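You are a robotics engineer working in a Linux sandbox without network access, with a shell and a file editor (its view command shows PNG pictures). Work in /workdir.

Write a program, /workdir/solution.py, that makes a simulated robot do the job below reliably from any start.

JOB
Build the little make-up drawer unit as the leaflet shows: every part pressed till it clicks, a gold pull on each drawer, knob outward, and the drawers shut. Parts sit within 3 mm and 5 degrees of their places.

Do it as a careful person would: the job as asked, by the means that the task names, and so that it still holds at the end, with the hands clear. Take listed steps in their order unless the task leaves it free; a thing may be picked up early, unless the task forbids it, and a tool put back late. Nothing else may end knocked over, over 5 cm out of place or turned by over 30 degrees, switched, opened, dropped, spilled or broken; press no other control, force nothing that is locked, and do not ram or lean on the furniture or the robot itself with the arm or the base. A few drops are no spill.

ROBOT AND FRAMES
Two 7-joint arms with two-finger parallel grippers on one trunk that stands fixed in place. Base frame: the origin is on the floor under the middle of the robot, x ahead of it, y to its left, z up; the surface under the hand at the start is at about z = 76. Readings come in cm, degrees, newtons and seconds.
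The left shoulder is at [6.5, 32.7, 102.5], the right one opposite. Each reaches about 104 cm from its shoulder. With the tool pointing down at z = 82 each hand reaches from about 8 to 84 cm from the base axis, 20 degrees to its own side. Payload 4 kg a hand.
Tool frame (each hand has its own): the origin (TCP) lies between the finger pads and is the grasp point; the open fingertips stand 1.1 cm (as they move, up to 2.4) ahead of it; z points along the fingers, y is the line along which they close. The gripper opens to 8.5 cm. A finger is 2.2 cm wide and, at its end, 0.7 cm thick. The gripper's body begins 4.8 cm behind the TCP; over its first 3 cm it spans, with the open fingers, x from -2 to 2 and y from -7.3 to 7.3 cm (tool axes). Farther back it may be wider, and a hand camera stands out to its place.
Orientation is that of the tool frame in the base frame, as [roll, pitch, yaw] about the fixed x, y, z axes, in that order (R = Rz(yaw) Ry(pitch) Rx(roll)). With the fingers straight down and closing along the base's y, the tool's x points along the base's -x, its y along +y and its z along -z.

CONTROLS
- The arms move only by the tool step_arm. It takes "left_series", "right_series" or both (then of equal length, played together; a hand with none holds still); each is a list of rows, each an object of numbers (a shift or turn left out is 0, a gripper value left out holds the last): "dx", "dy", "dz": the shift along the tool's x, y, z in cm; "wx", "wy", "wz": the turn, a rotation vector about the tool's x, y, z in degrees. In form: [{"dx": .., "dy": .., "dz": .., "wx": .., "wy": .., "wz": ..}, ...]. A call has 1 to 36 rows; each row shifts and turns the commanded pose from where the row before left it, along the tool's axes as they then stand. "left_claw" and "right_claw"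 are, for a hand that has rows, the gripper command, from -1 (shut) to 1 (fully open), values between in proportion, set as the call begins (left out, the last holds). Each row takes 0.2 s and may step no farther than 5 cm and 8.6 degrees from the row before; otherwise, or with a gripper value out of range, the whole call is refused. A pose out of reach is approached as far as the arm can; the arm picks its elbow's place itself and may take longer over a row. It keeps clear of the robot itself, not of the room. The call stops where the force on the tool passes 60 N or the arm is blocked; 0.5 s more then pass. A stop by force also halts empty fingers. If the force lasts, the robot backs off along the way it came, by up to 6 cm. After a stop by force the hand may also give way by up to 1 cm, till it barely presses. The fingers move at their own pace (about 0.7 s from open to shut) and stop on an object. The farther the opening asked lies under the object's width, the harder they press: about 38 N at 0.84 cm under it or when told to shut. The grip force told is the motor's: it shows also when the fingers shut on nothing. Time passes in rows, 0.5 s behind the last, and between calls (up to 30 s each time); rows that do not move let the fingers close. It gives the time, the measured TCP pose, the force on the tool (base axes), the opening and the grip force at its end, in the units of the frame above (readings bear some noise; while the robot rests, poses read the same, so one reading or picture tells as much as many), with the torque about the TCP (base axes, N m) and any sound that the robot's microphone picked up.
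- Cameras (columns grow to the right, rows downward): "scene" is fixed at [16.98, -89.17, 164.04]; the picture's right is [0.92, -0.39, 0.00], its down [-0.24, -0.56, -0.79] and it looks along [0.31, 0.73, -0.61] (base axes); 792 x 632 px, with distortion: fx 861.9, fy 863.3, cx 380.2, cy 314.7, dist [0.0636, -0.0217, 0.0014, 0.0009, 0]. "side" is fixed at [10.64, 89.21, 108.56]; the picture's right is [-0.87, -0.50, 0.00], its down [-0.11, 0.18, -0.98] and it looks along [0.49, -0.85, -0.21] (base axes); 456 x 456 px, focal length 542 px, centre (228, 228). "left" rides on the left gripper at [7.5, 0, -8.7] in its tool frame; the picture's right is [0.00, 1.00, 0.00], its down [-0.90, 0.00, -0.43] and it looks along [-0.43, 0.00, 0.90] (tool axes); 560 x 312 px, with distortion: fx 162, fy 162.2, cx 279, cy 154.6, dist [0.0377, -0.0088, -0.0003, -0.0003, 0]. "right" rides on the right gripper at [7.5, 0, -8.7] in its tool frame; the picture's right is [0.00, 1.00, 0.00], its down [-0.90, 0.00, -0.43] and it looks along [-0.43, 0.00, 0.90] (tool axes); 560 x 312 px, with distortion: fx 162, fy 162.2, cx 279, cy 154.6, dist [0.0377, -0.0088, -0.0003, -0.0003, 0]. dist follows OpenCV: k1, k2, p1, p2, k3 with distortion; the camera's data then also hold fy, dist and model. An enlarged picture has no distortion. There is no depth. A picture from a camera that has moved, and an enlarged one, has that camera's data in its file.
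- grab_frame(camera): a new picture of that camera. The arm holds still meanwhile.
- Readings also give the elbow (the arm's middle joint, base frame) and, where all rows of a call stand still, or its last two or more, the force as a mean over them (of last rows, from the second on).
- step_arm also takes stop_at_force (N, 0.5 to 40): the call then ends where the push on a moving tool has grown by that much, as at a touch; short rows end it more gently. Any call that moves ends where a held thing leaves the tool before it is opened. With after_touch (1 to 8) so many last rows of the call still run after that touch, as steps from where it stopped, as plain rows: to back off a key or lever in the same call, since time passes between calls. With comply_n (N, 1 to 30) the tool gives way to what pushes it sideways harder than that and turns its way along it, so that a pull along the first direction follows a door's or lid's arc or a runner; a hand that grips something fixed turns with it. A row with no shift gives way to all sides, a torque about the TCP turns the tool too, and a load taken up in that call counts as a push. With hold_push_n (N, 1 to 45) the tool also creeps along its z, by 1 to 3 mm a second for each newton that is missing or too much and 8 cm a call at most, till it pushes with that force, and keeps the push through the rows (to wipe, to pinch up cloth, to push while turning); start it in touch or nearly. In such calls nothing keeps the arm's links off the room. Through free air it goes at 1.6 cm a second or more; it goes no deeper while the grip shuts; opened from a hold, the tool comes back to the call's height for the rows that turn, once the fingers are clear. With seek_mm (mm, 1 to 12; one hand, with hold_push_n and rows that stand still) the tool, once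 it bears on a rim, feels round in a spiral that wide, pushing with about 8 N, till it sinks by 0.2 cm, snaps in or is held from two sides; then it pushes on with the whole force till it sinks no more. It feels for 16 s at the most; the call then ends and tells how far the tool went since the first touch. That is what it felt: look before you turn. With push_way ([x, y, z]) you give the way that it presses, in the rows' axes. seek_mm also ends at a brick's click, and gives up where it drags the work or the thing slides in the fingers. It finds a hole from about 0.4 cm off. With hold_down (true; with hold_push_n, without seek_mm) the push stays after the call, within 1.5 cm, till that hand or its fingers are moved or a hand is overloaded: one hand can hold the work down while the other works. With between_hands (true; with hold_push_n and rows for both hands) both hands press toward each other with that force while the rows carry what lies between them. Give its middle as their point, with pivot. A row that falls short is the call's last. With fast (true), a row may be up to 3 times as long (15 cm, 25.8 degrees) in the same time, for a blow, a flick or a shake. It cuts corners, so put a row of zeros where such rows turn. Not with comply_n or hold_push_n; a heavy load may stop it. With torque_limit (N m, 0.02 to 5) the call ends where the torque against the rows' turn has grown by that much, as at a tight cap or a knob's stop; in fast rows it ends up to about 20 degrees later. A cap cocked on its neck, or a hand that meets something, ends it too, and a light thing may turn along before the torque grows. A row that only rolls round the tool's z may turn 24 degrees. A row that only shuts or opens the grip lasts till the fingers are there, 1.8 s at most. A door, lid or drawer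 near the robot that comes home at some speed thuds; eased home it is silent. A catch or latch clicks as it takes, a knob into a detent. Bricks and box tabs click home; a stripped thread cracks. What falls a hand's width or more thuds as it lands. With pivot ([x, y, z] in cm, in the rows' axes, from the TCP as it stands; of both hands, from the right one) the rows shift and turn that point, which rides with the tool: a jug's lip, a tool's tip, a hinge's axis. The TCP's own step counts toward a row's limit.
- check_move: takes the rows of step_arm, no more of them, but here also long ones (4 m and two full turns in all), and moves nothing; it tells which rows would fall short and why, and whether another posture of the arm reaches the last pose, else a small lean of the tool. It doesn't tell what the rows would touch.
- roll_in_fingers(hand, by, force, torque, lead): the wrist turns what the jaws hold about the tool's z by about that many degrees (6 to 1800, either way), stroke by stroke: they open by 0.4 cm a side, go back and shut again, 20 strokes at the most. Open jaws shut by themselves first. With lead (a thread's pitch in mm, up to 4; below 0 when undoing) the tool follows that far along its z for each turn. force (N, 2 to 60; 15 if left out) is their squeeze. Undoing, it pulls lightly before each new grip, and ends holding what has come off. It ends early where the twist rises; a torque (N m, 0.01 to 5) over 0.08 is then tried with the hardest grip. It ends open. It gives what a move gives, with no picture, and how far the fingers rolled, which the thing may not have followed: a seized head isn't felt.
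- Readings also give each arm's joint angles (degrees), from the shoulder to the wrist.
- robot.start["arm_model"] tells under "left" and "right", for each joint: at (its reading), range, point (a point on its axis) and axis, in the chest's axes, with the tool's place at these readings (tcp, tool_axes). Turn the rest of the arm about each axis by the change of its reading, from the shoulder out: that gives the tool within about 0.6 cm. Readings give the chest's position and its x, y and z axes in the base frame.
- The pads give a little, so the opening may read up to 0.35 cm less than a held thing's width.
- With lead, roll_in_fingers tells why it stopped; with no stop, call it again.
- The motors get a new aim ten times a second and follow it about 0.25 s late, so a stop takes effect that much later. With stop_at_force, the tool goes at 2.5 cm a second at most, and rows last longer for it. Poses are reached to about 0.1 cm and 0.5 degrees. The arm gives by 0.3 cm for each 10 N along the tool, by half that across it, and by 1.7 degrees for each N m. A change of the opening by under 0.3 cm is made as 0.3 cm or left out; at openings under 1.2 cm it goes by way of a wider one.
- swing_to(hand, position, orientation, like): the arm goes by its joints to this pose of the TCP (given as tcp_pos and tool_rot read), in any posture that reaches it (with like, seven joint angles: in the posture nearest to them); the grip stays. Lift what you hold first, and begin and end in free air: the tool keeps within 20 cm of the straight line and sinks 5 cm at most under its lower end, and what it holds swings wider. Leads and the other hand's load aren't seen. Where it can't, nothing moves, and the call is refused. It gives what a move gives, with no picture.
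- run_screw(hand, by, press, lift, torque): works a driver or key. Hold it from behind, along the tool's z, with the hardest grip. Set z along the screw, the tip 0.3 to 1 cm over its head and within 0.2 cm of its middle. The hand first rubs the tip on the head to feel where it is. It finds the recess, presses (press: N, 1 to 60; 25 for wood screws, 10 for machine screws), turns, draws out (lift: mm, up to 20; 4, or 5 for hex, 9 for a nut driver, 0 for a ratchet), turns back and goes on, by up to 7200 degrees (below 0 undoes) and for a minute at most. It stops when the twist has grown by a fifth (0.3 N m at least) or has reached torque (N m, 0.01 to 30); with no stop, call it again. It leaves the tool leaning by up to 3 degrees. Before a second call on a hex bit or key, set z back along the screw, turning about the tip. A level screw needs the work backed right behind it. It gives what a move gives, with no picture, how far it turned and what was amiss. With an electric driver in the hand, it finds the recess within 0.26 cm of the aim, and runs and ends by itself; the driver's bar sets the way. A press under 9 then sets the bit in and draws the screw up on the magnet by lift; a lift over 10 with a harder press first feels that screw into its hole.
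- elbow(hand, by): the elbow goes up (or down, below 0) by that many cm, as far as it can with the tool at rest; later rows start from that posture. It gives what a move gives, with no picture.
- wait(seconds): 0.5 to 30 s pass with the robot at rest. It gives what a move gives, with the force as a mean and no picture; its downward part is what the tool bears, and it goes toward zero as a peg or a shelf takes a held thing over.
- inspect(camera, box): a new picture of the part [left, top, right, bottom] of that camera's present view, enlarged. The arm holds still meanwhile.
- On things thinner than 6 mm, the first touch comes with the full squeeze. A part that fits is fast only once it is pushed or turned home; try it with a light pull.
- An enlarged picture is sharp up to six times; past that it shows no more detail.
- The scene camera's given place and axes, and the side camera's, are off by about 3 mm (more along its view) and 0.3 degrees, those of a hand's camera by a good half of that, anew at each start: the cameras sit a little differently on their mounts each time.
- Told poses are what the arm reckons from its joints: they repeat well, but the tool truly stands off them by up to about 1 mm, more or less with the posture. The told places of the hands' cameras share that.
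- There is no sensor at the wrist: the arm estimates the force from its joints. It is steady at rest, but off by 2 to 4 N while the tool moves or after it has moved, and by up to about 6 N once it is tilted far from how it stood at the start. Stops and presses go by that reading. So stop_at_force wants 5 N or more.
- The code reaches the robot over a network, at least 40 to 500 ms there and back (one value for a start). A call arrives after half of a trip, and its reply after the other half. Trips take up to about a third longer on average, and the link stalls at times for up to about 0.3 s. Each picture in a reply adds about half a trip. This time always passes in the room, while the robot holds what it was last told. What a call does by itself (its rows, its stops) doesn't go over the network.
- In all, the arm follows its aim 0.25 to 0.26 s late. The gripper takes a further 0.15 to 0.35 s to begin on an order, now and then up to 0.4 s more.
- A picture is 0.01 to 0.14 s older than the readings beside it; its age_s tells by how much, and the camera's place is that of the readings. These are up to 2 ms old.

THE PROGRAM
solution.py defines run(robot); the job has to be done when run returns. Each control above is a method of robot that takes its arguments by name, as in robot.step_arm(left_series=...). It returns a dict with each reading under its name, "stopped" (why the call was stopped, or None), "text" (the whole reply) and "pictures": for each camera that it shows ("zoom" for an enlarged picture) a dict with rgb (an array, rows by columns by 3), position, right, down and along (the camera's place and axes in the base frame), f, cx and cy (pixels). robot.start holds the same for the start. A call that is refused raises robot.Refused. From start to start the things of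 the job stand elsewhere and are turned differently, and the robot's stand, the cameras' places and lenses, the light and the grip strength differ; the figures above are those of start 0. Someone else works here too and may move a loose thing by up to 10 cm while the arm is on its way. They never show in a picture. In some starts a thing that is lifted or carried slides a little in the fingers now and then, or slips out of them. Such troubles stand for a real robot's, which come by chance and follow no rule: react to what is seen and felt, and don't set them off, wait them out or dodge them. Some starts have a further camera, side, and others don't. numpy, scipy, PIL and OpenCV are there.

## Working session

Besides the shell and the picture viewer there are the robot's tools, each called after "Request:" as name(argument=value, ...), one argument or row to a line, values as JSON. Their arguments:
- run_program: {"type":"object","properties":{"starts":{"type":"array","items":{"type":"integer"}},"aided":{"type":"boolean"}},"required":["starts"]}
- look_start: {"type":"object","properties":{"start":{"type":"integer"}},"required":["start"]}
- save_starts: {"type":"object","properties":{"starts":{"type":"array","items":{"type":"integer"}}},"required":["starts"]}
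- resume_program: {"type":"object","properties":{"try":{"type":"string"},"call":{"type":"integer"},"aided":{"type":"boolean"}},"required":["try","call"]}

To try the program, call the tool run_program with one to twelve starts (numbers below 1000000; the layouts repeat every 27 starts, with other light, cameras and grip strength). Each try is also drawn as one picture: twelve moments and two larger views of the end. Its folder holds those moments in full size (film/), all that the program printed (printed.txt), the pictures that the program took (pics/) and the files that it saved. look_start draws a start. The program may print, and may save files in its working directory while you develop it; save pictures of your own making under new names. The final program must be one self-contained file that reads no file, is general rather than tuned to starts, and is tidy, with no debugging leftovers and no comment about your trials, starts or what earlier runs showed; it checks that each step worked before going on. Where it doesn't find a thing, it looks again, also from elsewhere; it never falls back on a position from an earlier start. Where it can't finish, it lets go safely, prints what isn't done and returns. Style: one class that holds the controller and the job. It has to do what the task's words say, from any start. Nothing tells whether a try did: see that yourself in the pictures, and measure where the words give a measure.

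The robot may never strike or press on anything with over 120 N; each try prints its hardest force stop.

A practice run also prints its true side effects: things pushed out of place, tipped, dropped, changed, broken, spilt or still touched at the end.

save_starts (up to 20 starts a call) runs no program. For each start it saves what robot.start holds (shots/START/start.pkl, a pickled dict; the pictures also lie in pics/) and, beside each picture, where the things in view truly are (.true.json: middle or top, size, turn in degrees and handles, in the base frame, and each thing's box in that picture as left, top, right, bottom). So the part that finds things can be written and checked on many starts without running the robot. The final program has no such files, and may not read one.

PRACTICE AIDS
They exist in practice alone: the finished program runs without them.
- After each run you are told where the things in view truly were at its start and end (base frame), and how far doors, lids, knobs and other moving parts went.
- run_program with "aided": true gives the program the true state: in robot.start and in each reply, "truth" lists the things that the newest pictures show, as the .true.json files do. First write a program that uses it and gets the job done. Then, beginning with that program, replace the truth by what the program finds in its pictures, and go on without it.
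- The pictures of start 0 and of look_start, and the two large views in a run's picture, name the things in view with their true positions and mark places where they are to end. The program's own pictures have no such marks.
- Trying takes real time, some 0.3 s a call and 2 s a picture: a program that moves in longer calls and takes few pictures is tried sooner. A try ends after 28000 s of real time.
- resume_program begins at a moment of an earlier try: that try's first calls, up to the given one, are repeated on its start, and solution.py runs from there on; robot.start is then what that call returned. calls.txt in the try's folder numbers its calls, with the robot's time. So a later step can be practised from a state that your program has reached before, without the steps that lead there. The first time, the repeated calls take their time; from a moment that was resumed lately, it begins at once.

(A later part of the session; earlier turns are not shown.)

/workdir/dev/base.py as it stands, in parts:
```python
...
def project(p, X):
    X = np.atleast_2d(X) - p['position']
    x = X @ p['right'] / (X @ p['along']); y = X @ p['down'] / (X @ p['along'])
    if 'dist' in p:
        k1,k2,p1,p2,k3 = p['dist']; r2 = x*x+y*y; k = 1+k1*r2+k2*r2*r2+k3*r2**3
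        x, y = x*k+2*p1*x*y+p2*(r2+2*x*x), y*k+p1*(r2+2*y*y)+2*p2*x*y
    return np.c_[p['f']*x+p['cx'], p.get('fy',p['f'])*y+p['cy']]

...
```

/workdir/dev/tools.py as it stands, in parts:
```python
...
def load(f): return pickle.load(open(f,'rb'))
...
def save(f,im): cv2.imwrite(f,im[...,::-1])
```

View /workdir/view/a.png

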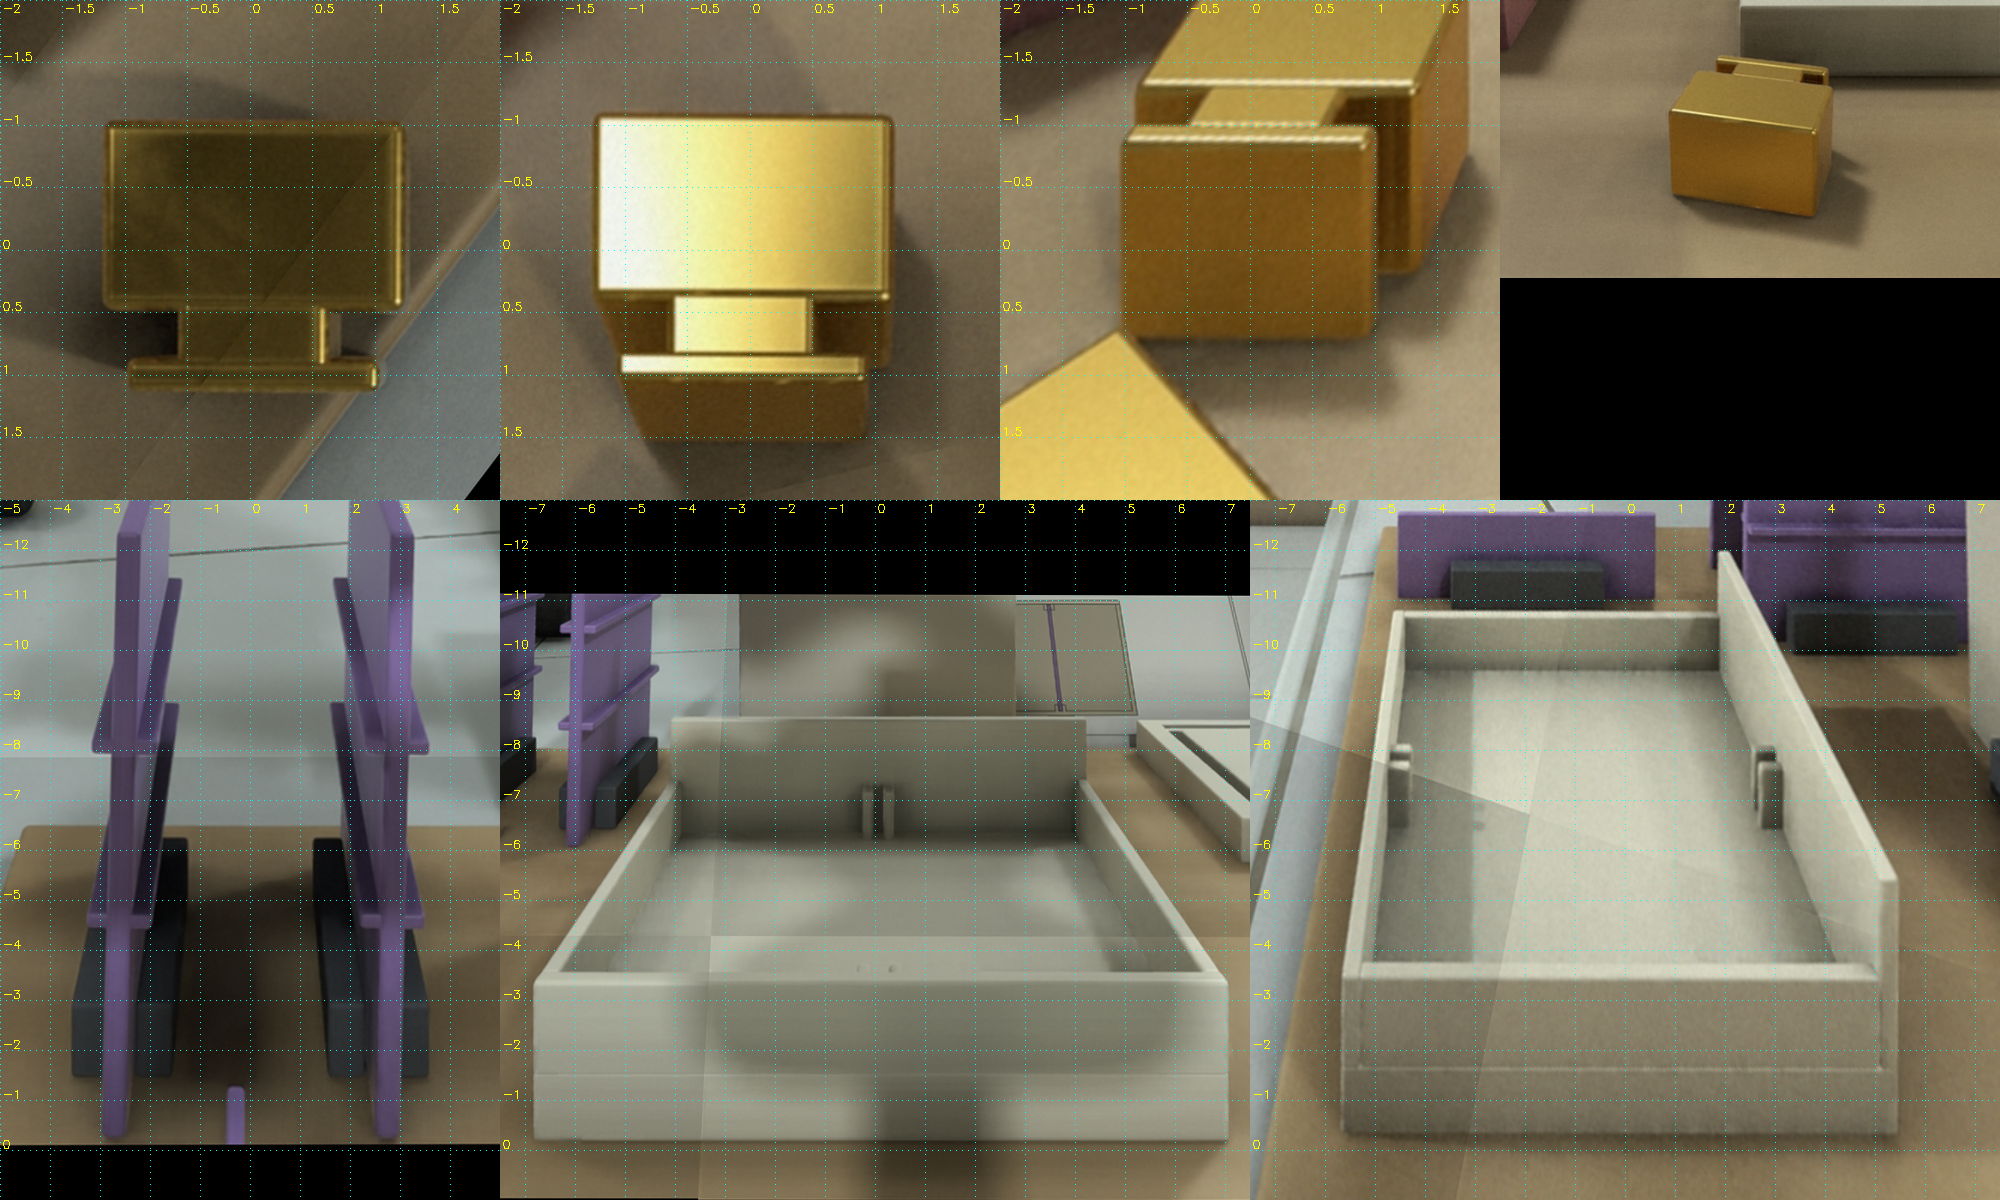

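```bash
cd /workdir; mkdir -p src; cat > src/a_geom.py <<'EOF'
"""Builds the make-up drawer unit: panels, pulls, drawers, top tray and divider.

Lengths are in cm, angles in degrees, poses are 4 x 4 matrices in the base frame. The frame of a part has
x toward its back, y to its left and z up.
"""
import itertools
from types import SimpleNamespace as Record

import cv2
import numpy as np
from scipy import ndimage
from scipy.spatial.transform import Rotation


# ---------------------------------------------------------------- poses

def shift(x=0.0, y=0.0, z=0.0):
    pose = np.eye(4)
    pose[:3, 3] = x, y, z
    return pose


def turn(x=0.0, y=0.0, z=0.0):
    """The turn by a rotation vector."""
    pose = np.eye(4)
    pose[:3, :3] = cv2.Rodrigues(np.radians([x, y, z], dtype=float))[0]
    return pose


def inverse(pose):
    return np.linalg.inv(pose)


def place_of(pose):
    return pose[:3, 3]


def rotvec_of(pose):
    return Rotation.from_matrix(pose[:3, :3]).as_rotvec(degrees=True)


def yaw_of(pose):
    return np.degrees(np.arctan2(pose[1, 0] - pose[0, 1], pose[0, 0] + pose[1, 1]))


def tilt_of(pose):
    return np.degrees(np.arccos(np.clip(pose[2, 2], -1, 1)))


def level(pose):
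    return shift(*place_of(pose)) @ turn(z=yaw_of(pose))


def carry(pose, points):
    return np.asarray(points, float) @ pose[:3, :3].T + pose[:3, 3]


def gap_between(a, b):
    """The distance and the angle between two poses."""
    return np.linalg.norm(place_of(a) - place_of(b)), np.linalg.norm(rotvec_of(inverse(a) @ b))


def unit(v):
    return v / np.maximum(np.linalg.norm(v, axis=-1, keepdims=True), 1e-9)


def wrap(angle):
    return (angle + 180) % 360 - 180


DOWN = turn(y=180)
HALF_TURN = turn(z=180)


# ---------------------------------------------------------------- the kit

def mirrored(box):
    """A box (x0, x1, y0, y1, z0, z1) and its mirror image in y."""
    x0, x1, y0, y1, z0, z1 = box
    return [box, (x0, x1, -y1, -y0, z0, z1)]


def corners_of(boxes):
    return np.array([c for box in boxes for c in itertools.product(*np.reshape(box, (3, 2)))])


def skin_of(boxes, spacing):
    """Points on the faces of boxes."""
    points = []
    for box in np.reshape(boxes, (-1, 3, 2)):
        grid = np.array(list(itertools.product(
            *(np.linspace(a, b, int(np.ceil((b - a) / spacing)) + 1) for a, b in box))))
        points.append(grid[(np.isclose(grid, box[:, 0]) | np.isclose(grid, box[:, 1])).any(1)])
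    return np.vstack(points)


def solid(boxes, spacing=0.4, bevel=0.06):
    """A union of boxes, with points along its edges and the normals of the two faces that meet there."""
    boxes = np.reshape(boxes, (-1, 3, 2)).astype(float)
    cuts = [np.unique(boxes[:, axis].round(4)) for axis in range(3)]
    middles = np.stack(np.meshgrid(*((c[1:] + c[:-1]) / 2 for c in cuts), indexing='ij'), -1)[..., None, :]
    filled = np.pad(((middles > boxes[..., 0]) & (middles < boxes[..., 1])).all(-1).any(-1), 1)
    rows = []
    for along in range(3):
        a, b = (along + 1) % 3, (along + 2) % 3
        cells = filled.transpose(a, b, along)
        for i, j in itertools.product(range(len(cuts[a])), range(len(cuts[b]))):
            start = 0
            for kind, run in itertools.groupby(map(tuple, cells[i:i + 2, j:j + 2, 1:-1].reshape(4, -1).T)):
                end = start + len(list(run))
                low, high, start = cuts[along][start], cuts[along][end], end
                if sum(kind) not in (1, 3):
                    continue
                convex = sum(kind) == 1
                signs = (1 if convex else -1) * (1 - 2 * np.array(divmod(kind.index(convex), 2)))
                count = max(1, round((high - low) / spacing))
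                for t in low + (high - low) * (np.arange(count) + 0.5) / count:
                    axes = np.eye(3)[[a, b, along]]
                    rows.append((np.array([cuts[a][i], cuts[b][j], t]) @ axes, axes[2],
                                 signs[0] * axes[0], signs[1] * axes[1], convex))
    points, tangents, first, second, convex = map(np.array, zip(*rows))
    bounds = np.stack([boxes[..., 0].min(0), boxes[..., 1].max(0)], 1)
    return Record(boxes=boxes, bounds=bounds, corners=corners_of([bounds]), skin=skin_of(boxes, 1.0), points=points,
                  tangents=tangents, normals=(first, second), convex=convex, bevel=bevel)


SHAPES = {
    'plinth': solid([(-5.6, 5.6, -7, 7, 0, 0.6), (-5.6, 4.25, -5.45, 5.45, 0.6, 1.6), (-5.6, -5.15, -7, 7, 0.6, 1.6),
                     (3.95, 4.25, -7, 7, 0.6, 1.6), (4.85, 5.6, -7, 7, 0.6, 1.6),
                     *mirrored((-5.6, 5.6, 6.05, 7, 0.6, 1.6))], bevel=0.03),
    'side': solid([(-4.5, 4.5, -0.25, 0.25, 0, 12.2), (-4.5, 4.5, -0.65, 0.65, 4.3, 4.5),
                   (-4.5, 4.5, -0.65, 0.65, 7.8, 8.0)]),
    'back': solid([(-0.25, 0.25, -6, 6, 0, 12.2)]),
    'drawer': solid([(-4.7, 4.7, -5.4, 5.4, 0, 0.3), (4.4, 4.7, -5.4, 5.4, 0, 3), (-4.7, -4.4, -5.4, 5.4, 0, 1.4),
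                     *mirrored((-4.7, -4.4, 0.65, 5.4, 0, 3)), *mirrored((-4.7, 4.7, 5.1, 5.4, 0, 3))]),
    'pull': solid([(-1.075, 0.425, -1.2, 1.2, -0.8, 0.8), (0.425, 0.825, -0.6, 0.6, -0.8, 0.8),
                   (0.825, 1.075, -1.0, 1.0, -0.8, 0.8)], spacing=0.2),
    'tray': solid([(-5.6, 5.6, -7, 7, 0, 1.3), (-5.6, -5.2, -7, 7, 0, 3.2), (5.2, 5.6, -7, 7, 0, 5.2),
                   *mirrored((-5.6, 5.6, 6.6, 7, 0, 3.2)), *mirrored((-5.2, -4.6, 0.2, 0.5, 0, 3.2)),
                   *mirrored((4.6, 5.2, 0.2, 0.5, 0, 3.2))]),
    'divider': solid([(-5.15, 5.15, -0.15, 0.15, 0, 3.4)], spacing=0.3),
}


# ---------------------------------------------------------------- the hand and the arm

CAMERA_MOUNT = np.array([7.5, 0.0, -8.7])
SHOULDERS = {'left': np.array([6.0, 33.0, 102.5]), 'right': np.array([6.0, -33.0, 102.5])}
SIDES = {'left': 1, 'right': -1}
UPPER_ARM, FOREARM, WRIST_TO_TCP = 42.1, 31.4, 30.95
FULL_OPENING = 8.5


def fingertip(opening):
    """How far the fingertips stand ahead of the TCP."""
    return 2.4 - 5.715 + np.sqrt(5.715 ** 2 - (opening / 2 - 0.6) ** 2)


def pad_boxes(opening):
    half, tip = opening / 2, fingertip(opening)
    return mirrored((-1.1, 1.1, half, half + 0.7, tip - 3.75, tip))


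def finger_boxes(opening):
    half, tip = opening / 2, fingertip(opening)
    return pad_boxes(opening) + mirrored((-0.8, 0.8, half + 0.7, half + 1.35, tip - 4.2, tip - 0.65))


def body_boxes(opening):
    half, tip = opening / 2, fingertip(opening)
    return [*mirrored((-1.8, 1.8, half, half + 3.3, tip - 6.2, tip - 3.9)),
            (-2, 2, -6.3 - opening / 8, 6.3 + opening / 8, -9, -4.8), (-3.8, 3.8, -4, 4, -30, -10),
            (-5.4, -2.7, -2.2, 2.2, -12, -8.2), (6.3, 10, -1.4, 1.4, -12.3, -8.2), (3, 7.5, -4.7, 4.7, -17.5, -14.5)]


def posture(hand, tool):
    """With the elbow up and a little outward: how far the arm is stretched, and the bend and twist of its wrist."""
    axis = tool[:3, 2]
    arm = place_of(tool) - WRIST_TO_TCP * axis - SHOULDERS[hand]
    stretch = np.linalg.norm(arm)
    length, ahead = min(stretch, UPPER_ARM + FOREARM), unit(arm)
    outward = SIDES[hand] * unit(np.array([-ahead[1], ahead[0], 0]))
    up = unit(np.array([0, 0, 1]) - ahead[2] * ahead)
    part = (length ** 2 + FOREARM ** 2 - UPPER_ARM ** 2) / (2 * length)
    forearm = unit(part * ahead - np.sqrt(max(FOREARM ** 2 - part ** 2, 0)) * (0.94 * up + 0.34 * outward))
    x, y, z = forearm @ tool[:3, :3]
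    return stretch, np.degrees(np.arccos(np.clip(z, -1, 1))), np.degrees(np.arctan2(y, x))


def lean_and_heading(tool):
    """A tool's orientation as the lean of its axis from straight down (a rotation vector) and a turn about it."""
    axis = tool[:3, 2]
    lean = unit(np.array([axis[1], -axis[0], 0])) * np.degrees(np.arccos(np.clip(-axis[2], -1, 1)))
    return lean, yaw_of(turn(*-lean) @ tool @ DOWN)


def distance_to(boxes, pose, points):
    """The signed distance of each point from a union of boxes."""
    local = carry(inverse(pose), points)[:, None]
    beyond = np.maximum(boxes[..., 0] - local, local - boxes[..., 1])
    return (np.linalg.norm(np.maximum(beyond, 0), axis=-1) + np.minimum(beyond.max(-1), 0)).min(1)

EOF
cat > src/b_vision.py <<'EOF'

# ---------------------------------------------------------------- pictures

def view_of(picture, offset=0.0):
    """An enlarged picture, with its camera's place corrected by offset."""
    rgb = picture['rgb']
    red, green, blue = np.log(rgb.astype(np.float32) + 18).transpose(2, 0, 1)
    tones = np.dstack([(red + green + blue) / 3, 1.2 * (red - green), 0.9 * ((red + green) / 2 - blue)])
    return Record(rgb=rgb, tones=cv2.GaussianBlur(tones, (0, 0), 0.6), eye=np.array(picture['position']) + offset,
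                  axes=np.array([picture['right'], picture['down'], picture['along']]), f=picture['f'],
                  centre=np.array([picture['cx'], picture['cy']]), size=np.array(rgb.shape[1::-1]), blockers=[])


def project(view, points):
    local = (points - view.eye) @ view.axes.T
    return view.f * local[..., :2] / np.maximum(local[..., 2:], 0.1) + view.centre


def rays_of(view, pixels):
    flat = (np.asarray(pixels, float) - view.centre) / view.f
    return np.concatenate([flat, np.ones_like(flat[..., :1])], -1) @ view.axes


def at_height(view, pixels, z):
    rays = rays_of(view, pixels)
    return view.eye + rays * (z - view.eye[2]) / np.minimum(rays[..., 2:], -1e-3)


def hidden(points, eye, boxes, pose):
    """Which points the boxes hide from the eye."""
    start = carry(inverse(pose), points)
    way = carry(inverse(pose), eye) - start
    way[np.abs(way) < 1e-9] = 1e-9
    hits = (boxes[None] - start[:, None, :, None]) / way[:, None, :, None]
    enter, leave = hits.min(-1).max(-1), hits.max(-1).min(-1)
    return ((enter < leave) & (leave > 0) & (enter < 1)).any(1)


def seen_edges(view, shape, pose, others=()):
    """The points on a part's rounded edges that a view shows, with their pixels and their normals in the picture."""
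    points = carry(pose, shape.points)
    first, second, tangents = (v @ pose[:3, :3].T for v in (*shape.normals, shape.tangents))
    to_eye = unit(view.eye - points)
    pixels = project(view, points)
    facing = np.sum(first * to_eye, 1), np.sum(second * to_eye, 1)
    keep = np.where(shape.convex, np.maximum(*facing), np.minimum(*facing)) > 0
    keep &= ((pixels > 3) & (pixels < view.size - 4)).all(1) & (np.abs(np.sum(tangents * to_eye, 1)) < 0.99)
    for boxes, where in [(shape.boxes, pose), *view.blockers, *others]:
        if keep.any():
            keep[keep] = ~hidden((points + 0.01 * (first + second))[keep], view.eye, boxes, where)
    across = unit(np.cross(tangents, to_eye))
    across *= np.sign(np.sum(across * (first + second), 1))[:, None]
    bulge = np.where((np.minimum(*facing) < 0)[:, None], across, unit(first + second))
    points = (points + shape.bevel * shape.convex[:, None] * (bulge - first - second))[keep]
    pixels = project(view, points)
    along = unit(project(view, points + 0.01 * tangents[keep]) - pixels)
    return points, pixels, along[:, ::-1] * (1, -1)


def edge_profiles(view, pixels, normals, reach):
    """Along each normal: how strong an edge lies at each whole pixel (0 to 1), and its exact offset."""
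    offsets = np.arange(-reach - 3, reach + 4)
    sideways = np.linspace(-3, 3, 5)
    grid = (pixels[:, None, None] + normals[:, None, None] * offsets[:, None]
            + (normals[:, ::-1] * (1, -1))[:, None, None] * sideways[:, None, None]).astype(np.float32)
    grid = grid.reshape(-1, len(offsets), 2)
    strips = cv2.remap(view.tones, grid, None, cv2.INTER_LINEAR, borderMode=cv2.BORDER_REPLICATE)
    strips = strips.reshape(len(pixels), len(sideways), len(offsets), 3)
    slope = np.linalg.norm(ndimage.gaussian_filter1d(strips.mean(1), 0.7, axis=1, order=1), axis=-1)
    askew = np.linalg.norm(strips[:, 3:].mean(1) - strips[:, :2].mean(1), axis=-1) / 4.5
    before, here, after = slope[:, 2:-4], slope[:, 3:-3], slope[:, 4:-2]
    contrast = np.maximum(here - 1.5 * askew[:, 3:-3] - 0.003, 0) * ((here >= before) & (here > after))
    bend = np.minimum(before - 2 * here + after, -1e-9)
    return contrast / (contrast + 0.02), offsets[3:-3] + np.clip(0.5 * (before - after) / bend, -0.5, 0.5)


def measure_edges(views, shape, pose, pivot, spread, others):
    """Edge profiles about the outline of a part, and how its motion in the pivot's frame shifts that outline."""
    found = []
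    for view in views:
        points, pixels, normals = seen_edges(view, shape, pose, others)
        if len(points):
            axes = pivot[:3, :3].T[:, None]
            moves = np.concatenate([axes + 0 * points, np.radians(np.cross(axes, points - place_of(pivot)))])
            slopes = np.sum((project(view, points + 0.01 * moves) - pixels) * normals, -1).T / 0.01
            found.append((view, pixels, normals, slopes, view.f / np.linalg.norm(points - view.eye, axis=1)))
    if sum(len(f[1]) for f in found) < 12:
        return None
    slopes, scale = (np.concatenate([f[k] for f in found]) for k in (3, 4))
    sway = np.linalg.norm(slopes * spread, axis=1)
    reach = int(np.clip(2.5 * np.percentile(sway, 90) + 5, 6, 120))
    strength, offsets = map(np.vstack, zip(*(edge_profiles(*f[:3], reach) for f in found)))
    return Record(slopes=slopes, strength=strength, offsets=offsets, reach=reach, scale=scale, sway=np.median(sway))


def search_motion(edges, spread, tries):
    """Motions within spread that bring the outline onto edges in the picture, best first, and their scores."""
    draw = np.random.default_rng(0)
    some = draw.permutation(len(edges.slopes))[:220]
    slopes, rows = edges.slopes[some].T, np.arange(len(some))
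    motions = draw.uniform(-2, 2, (tries, 6)) * spread
    motions[0] = 0
    for width, kept in ((0.25, 60), (0.12, 20), (0.06, 8)):
        blur = max(1.0, width * edges.sway)
        taps = np.arange(-int(2.5 * blur), int(2.5 * blur) + 1)
        table = np.exp(ndimage.grey_dilation(np.log(edges.strength[some] + 1e-3),
                                             structure=-0.5 * (taps[None] / blur) ** 2))
        columns = np.clip(np.rint(motions @ slopes).astype(int) + edges.reach, 0, 2 * edges.reach)
        scores = table[rows, columns].mean(1) - 0.002 * np.sum((motions / np.maximum(spread, 1e-9)) ** 2, 1)
        order = np.argsort(-scores)[:kept]
        best = motions[order]
        motions = np.vstack([best, np.repeat(best, tries // (2 * kept), 0)])
        motions[kept:] += draw.normal(0, width, (len(motions) - kept, 6)) * spread
    return best, scores[order]


def polish_motion(edges, motion, gone, spread, widths):
    """Least squares on the nearest edges; gone is the motion made before. Also gives the share of outline found."""
    rows = np.arange(len(edges.slopes))
    prior = np.diag(1 / np.maximum(spread, 1e-4) ** 2)
    for width in widths:
        misses = edges.offsets - (edges.slopes @ motion)[:, None]
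        likely = edges.strength * np.exp(-0.5 * (misses / width) ** 2)
        pick = likely.argmax(1)
        weights = likely[rows, pick] / (0.06 * edges.scale + 1) ** 2
        normal = (edges.slopes.T * weights) @ edges.slopes + prior
        motion = motion + np.linalg.solve(normal, (edges.slopes.T * weights) @ misses[rows, pick]
                                          - prior @ (gone + motion))
    near = np.abs(misses) < np.maximum(1.0, 0.04 * edges.scale)[:, None]
    return motion, np.minimum((edges.strength * near).max(1) / 0.4, 1).mean()


def fit(views, shape, pose, spread, pivot=None, others=(), tries=2000):
    """Fits a part to pictures. It may shift along and turn about the pivot's axes (its own, if none is given) by
    about twice the six numbers in spread. Gives the pose and the share of its outline that the pictures bear out."""
    spread = np.array(spread, float)
    hinge = np.eye(4) if pivot is None else inverse(pose) @ pivot
    gone, share = np.zeros(6), 0.0
    for stage, (span, widths) in enumerate(((1.0, (3, 2, 1.5)), (0.25, (2, 1.5, 1)), (0.0, (1.5, 1, 1, 0.8, 0.8)))):
        edges = measure_edges(views, shape, pose, pose @ hinge, span * spread, others)
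        if edges is None:
            return pose, 0.0
        starts = search_motion(edges, span * spread, tries >> stage)[0][:3] if span and tries else [np.zeros(6)]
        motion, share = max((polish_motion(edges, m, gone, spread, widths) for m in starts), key=lambda m: m[1])
        pose = pose @ hinge @ shift(*motion[:3]) @ turn(*motion[3:]) @ inverse(hinge)
        gone += motion
    return pose, share

EOF
cat >> dev/tools.py <<'EOF'

def src(*names):
    import glob
    g={}
    for f in sorted(glob.glob('/workdir/src/*.py')):
        if not names or f.split('/')[-1][0] in names: exec(compile(open(f).read(),f,'exec'),g)
    return g
def draw(g,view,items,k=2,im=None):
    im=cv2.resize(view.rgb,None,fx=k,fy=k,interpolation=cv2.INTER_CUBIC) if im is None else im
    for shape,pose,col in items:
        _,px,_=g['seen_edges'](view,shape,pose)
        for u in px: cv2.circle(im,tuple(int(v) for v in np.round(((u+.5)*k-.5)*8)),6,col,-1,cv2.LINE_AA,3)
    return im
EOF
cat > /tmp/m.py <<'EOF'
import sys,time; sys.path.insert(0,'/workdir/dev')
from tools import *
g=src(); globals().update(g)
np.set_printoptions(precision=3,suppress=True)
o=[]
for f,n,c,yaw in (('004_start0/plinth','plinth',[67.6,8,76.9],0),('004_start0/plinth2','plinth',[67.6,8,76.9],0),('004_start0/tray','tray',[56.1,-11.5,76.9],0),('005_start0/tray_front','tray',[56.1,-11.5,76.9],0),('005_start0/tray_side','tray',[56.1,-11.5,76.9],0),
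   ('004_start0/drawer','drawer',[55.1,25.5,76.9],0),('004_start0/drawer2','drawer',[55.1,25.5,76.9],0),('004_start0/pulls','pull',[50.3,40,77.7],127),('004_start0/pulls','pull',[54.5,39,77.7],166),('005_start0/pulls2','pull',[54.5,39,77.7],166),
   ('005_start0/sides_front','side',[67.7,-22.4,76.9],0),('005_start0/sides_side','side',[67.7,-27.9,76.9],0),('005_start0/back','back',[69.3,-11.5,76.9],0),('005_start0/div','divider',[55.3,-25.5,76.9],0)):
    v=view_of(load('runs/'+f+'.pkl')); t=time.time()
    P,s=fit([v],SHAPES[n],shift(*c)@turn(z=yaw),[.3,.3,.2,.7,.7,2])
    print(f,n,place_of(P)-c,rotvec_of(turn(z=-yaw)@P),round(s,2),round(time.time()-t,2))
    im=draw(g,v,[(SHAPES[n],P,(0,255,0))],k=1)[::-1,::-1]; o.append(np.pad(im,((0,900),(0,900),(0,0)))[:570,:900])
save('view/a.png',np.vstack([np.hstack([o[i],o[j]]) for i,j in ((1,4),(6,9),(10,11))]))
EOF
python3 /tmp/m.py
```

```text
004_start0/plinth plinth [ 0.07   0.101 -0.186] [-0.033 -0.079 -0.011] 0.96 0.03
004_start0/plinth2 plinth [ 0.071  0.162 -0.177] [ 0.042 -0.013  0.055] 0.97 0.03
004_start0/tray tray [ 0.079  0.139 -0.165] [-0.042 -0.449  0.049] 0.86 0.03
005_start0/tray_front tray [ 0.095  0.221 -0.112] [ 0.122 -0.212  0.134] 0.67 0.03
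005_start0/tray_side tray [-0.111 -0.047  0.198] [-0.036  0.046 -0.013] 0.74 0.03
004_start0/drawer drawer [ 0.104 -0.174  0.16 ] [-0.072  0.256  0.054] 0.82 0.02
004_start0/drawer2 drawer [-0.026 -0.209  0.194] [-0.019  0.271 -0.013] 0.95 0.03
004_start0/pulls pull [ 0.112 -0.156  0.024] [-0.098 -0.053 -0.013] 0.96 0.01
004_start0/pulls pull [ 0.176 -0.125  0.056] [ 0.023  0.1   -0.342] 0.94 0.01
005_start0/pulls2 pull [ 0.177 -0.125  0.031] [-0.002 -0.111 -0.338] 0.78 0.01
005_start0/sides_front side [ 0.     0.123 -0.099] [-1.274  0.005  0.281] 0.85 0.02
005_start0/sides_side side [-0.043  0.069 -0.043] [-1.16  -0.05   0.544] 0.67 0.02
005_start0/back back [ 0.4    0.189 -0.141] [-0.019 -1.537  0.046] 0.86 0.01
005_start0/div divider [0.011 0.173 0.03 ] [0.012 0.04  0.045] 0.99 0.01
```

View /workdir/view/a.png

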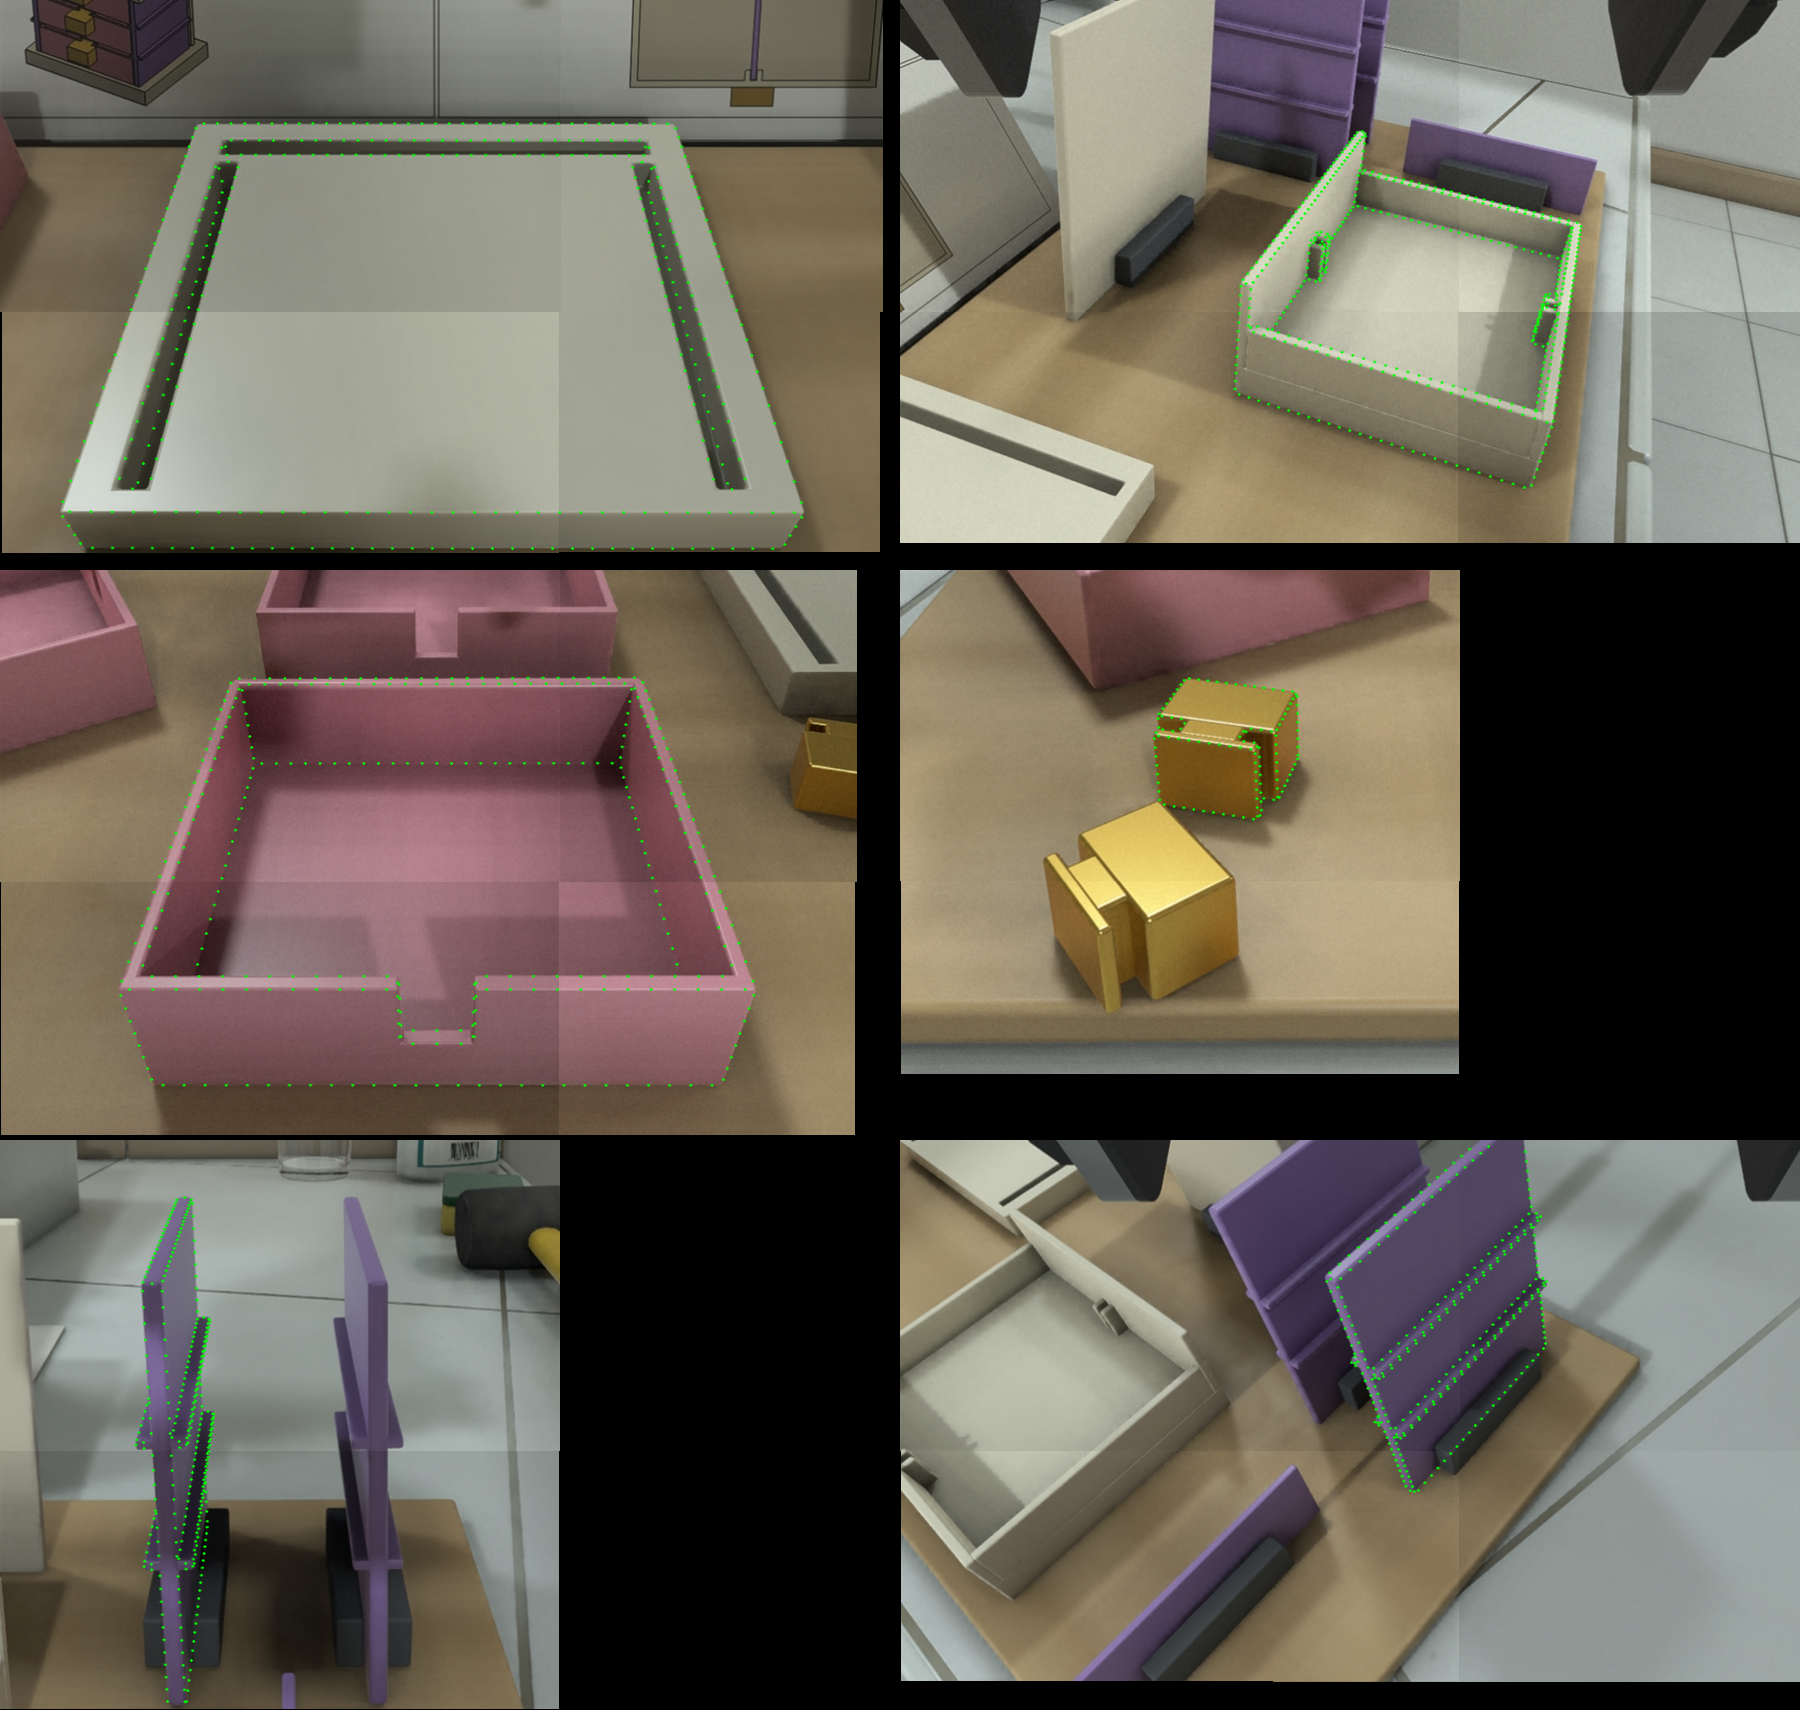

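```bash
cd /workdir; cat > src/d_ctrl.py <<'EOF'

class Trouble(Exception):
    """A step that could not be done."""


class DrawerUnitBuilder:
    def __init__(self, robot):
        self.robot = robot
        self.readings = dict(robot.start)
        self.lenses = {hand: robot.start['pictures'][hand] for hand in SIDES}
        self.aims = {hand: self.tool(hand) for hand in SIDES}
        self.mounts = {hand: np.zeros(3) for hand in SIDES}
        self.heard = ''

    # ------------------------------------------------------------ moving

    def call(self, control, **arguments):
        reply = getattr(self.robot, control)(**arguments)
        self.readings.update(reply)
        self.heard += ' '.join(line for line in reply['text'].splitlines() if line.startswith('heard'))
        return reply

    def tool(self, hand):
        pose = shift(*self.readings[hand + '_tcp_pos'])
        pose[:3, :3] = Rotation.from_euler('xyz', self.readings[hand + '_tool_rot'], degrees=True).as_matrix()
        return pose

    def opening(self, hand):
        return self.readings[hand + '_width']

    def path(self, hand, goals, pace=4.5):
        """Poses in short steps through the goals, turning the way round that the wrist allows."""
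        poses = [self.aims[hand]]
        twist = -SIDES[hand] * self.readings[hand + '_joint angles'][6]
        for goal in goals:
            start = poses[-1]
            (lean0, heading0), (lean1, heading1) = lean_and_heading(start), lean_and_heading(goal)
            swing, new_twist = wrap(heading1 - heading0), posture(hand, goal)[2]
            if gap_between(start, goal)[1] > 20:
                swing += 360 * np.round((new_twist - twist - swing) / 360)
                twist = new_twist
            count = max(1, gap_between(start, goal)[0] / pace, (abs(swing) + np.linalg.norm(lean1 - lean0)) / 8.4)
            for t in np.linspace(0, 1, int(np.ceil(count)) + 1)[1:]:
                poses.append(shift(*(place_of(start) * (1 - t) + place_of(goal) * t))
                             @ turn(*(lean0 * (1 - t) + lean1 * t)) @ turn(z=heading0 + swing * t) @ DOWN)
        return poses

    def move(self, hand, *goals, pace=4.5, opening=None, rest=1, **options):
        """Moves a hand through the goals and lets it settle for rest rows. Tells why it stopped short, if it did."""
        poses = self.path(hand, goals, pace)
        poses += poses[-1:] * rest
        if opening is not None:
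            options[hand + '_claw'] = float(np.clip(2 * opening / FULL_OPENING - 1, -1, 1))
        for first in range(0, len(poses) - 1, 36):
            part = poses[first:first + 37]
            steps = [inverse(a) @ b for a, b in zip(part, part[1:])]
            rows = [dict(zip(('dx', 'dy', 'dz', 'wx', 'wy', 'wz'), map(float, [*place_of(s), *rotvec_of(s)])))
                    for s in steps]
            reply = self.call('step_arm', **{hand + '_series': rows}, **options)
            short = reply['stopped'] or ('out of reach' in reply['text'] and 'out of reach')
            self.aims[hand] = self.tool(hand) if short or 'hold_push_n' in options else part[-1]
            if short:
                return short
        return None

    # ------------------------------------------------------------ looking

    def look(self, hand, points, margin=1.0):
        """An enlarged picture from a hand's camera that shows the points with a margin round them."""
        tool, lens = self.tool(hand), self.lenses[hand]
        local = (carry(inverse(tool), points) - CAMERA_MOUNT) @ CAMERA_AXES.T
        depth = np.maximum(local[:, 2:], 1.0)
        flat = np.vstack([(local[:, :2] - margin) / depth, (local[:, :2] + margin) / depth]).clip(-2, 2)
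        size = np.array(lens['rgb'].shape[1::-1], float)
        pixels = np.clip(lens['f'] * flat + (lens['cx'], lens['cy']), 0, size)
        half = size / 2 * np.clip(np.max(np.ptp(pixels, axis=0) / size), 1 / 6, 1)
        middle = np.clip((pixels.min(0) + pixels.max(0)) / 2, half, size - half)
        reply = self.call('inspect', camera=hand, box=[float(v) for v in (*(middle - half), *(middle + half))])
        picture = reply['pictures']['zoom']
        view = view_of(picture, tool[:3, :3] @ self.mounts[hand])
        mount = np.eye(4)
        mount[:3, :3] = view.axes.T @ CAMERA_AXES
        view.tool = shift(*picture['position']) @ mount @ shift(*-CAMERA_MOUNT)
        opening = self.opening(hand)
        view.blockers = [(np.reshape(finger_boxes(opening) + body_boxes(opening)[:3], (-1, 3, 2)) + (-0.1, 0.1),
                          view.tool)]
        return view
EOF
sed -i 's/^CAMERA_MOUNT = .*/CAMERA_MOUNT = np.array([7.5, 0.0, -8.7])\nCAMERA_AXES = np.array([[0, 1, 0], [-0.9029, 0, -0.4299], [-0.4299, 0, 0.9029]])/' src/a_geom.py
cat > dev/rec.py <<'EOF'


import pickle as _pk
class Dev(DrawerUnitBuilder):
    tag=''
    def __init__(s, robot):
        super().__init__(robot); s.views=[]; s.truth=robot.start.get('truth')
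    def look(s, hand, points, margin=1.0, **k):
        v=super().look(hand, points, margin, **k)
        d={a:b for a,b in vars(v).items() if a!='tones'}; d.update(tag=s.tag,hand=hand,told=s.tool(hand),opening=s.opening(hand),truth=s.readings.get('truth'),joints=s.readings[hand+'_joint angles'])
        _pk.dump(d,open('v%03d.pkl'%len(s.views),'wb')); s.views.append(v); return v
    def brief(s,h,tag=''):
        r=s.readings
        extra=[l for l in r['text'].split('\n') if not l.startswith(('time','left_','right_','chest','left joints','right joints','stopped'))]
        print(f"{tag:10s} t={r['time']} p={r[h+'_tcp_pos']} r={r[h+'_tool_rot']} F={r[h+'_ft_force']} w={r[h+'_width']}", (r['stopped'] or '')[:90], extra or '')
np.set_printoptions(precision=2,suppress=True,linewidth=200)
def T(t): return shift(*t['centre'])@turn(z=t['yaw']+90)
EOF
cat > dev/mk.sh <<'EOF'
#!/bin/bash
# usage: mk.sh experiment.py
cd /workdir; cat src/[a-y]*.py dev/rec.py $1 > solution.py; python3 -m py_compile solution.py
EOF
chmod +x dev/mk.sh
cat > dev/e1.py <<'EOF'

def run(robot):
    b=Dev(robot); truth=b.truth
    def surv(h,y):
        g=shift(60,y,108)@DOWN; b.move(h,g,rest=2); b.tag='survey'
        b.look(h,[[40,y,77],[78,y,77]],0)
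        print(h,y,b.readings[h+'_joint angles'],np.round(posture(h,g),1))
    def fingers(h):
        b.tag='fingers'; b.look(h,carry(b.tool(h),corners_of(pad_boxes(b.opening(h)))[1::2]),0.8)
    surv('right',-36); fingers('right'); surv('left',36); fingers('left')
    b.move('left',b.aims['left'],opening=2.0,rest=6); fingers('left'); b.move('left',b.aims['left'],opening=8.5,rest=6)
    surv('right',-12)
    pl=[t for t in truth if 'plinth' in t['name']]
    if pl:
        c=np.array(pl[0]['centre'])
        g=shift(c[0]-6,c[1],94)@turn(y=-25)@DOWN; b.move('right',g,rest=2); b.tag='plinth'; b.look('right',carry(T(pl[0]),SHAPES['plinth'].corners)-[0,0,.8])
        print('right',b.readings['right_joint angles'],np.round(posture('right',g),1))
    b.move('right',shift(45,-40,108)@DOWN); surv('left',12)
    for t in truth:
        if 'pull' in t['name']:
            c=np.array(t['centre']); b.tag='pull'
            for g in [shift(c[0]+4,c[1],87)@turn(y=-5)@DOWN]+([shift(c[0],c[1]-4,87)@turn(z=-90)@turn(y=-5)@DOWN] if t['tilt']>5 else []):
                b.move('left',shift(z=8)@g,g,rest=2); b.look('left',[c],2.5)
                print('left',b.readings['left_joint angles'],np.round(posture('left',g),1))
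            b.move('left',shift(z=8)@g)
EOF
dev/mk.sh dev/e1.py
```

```text
(no output)
```

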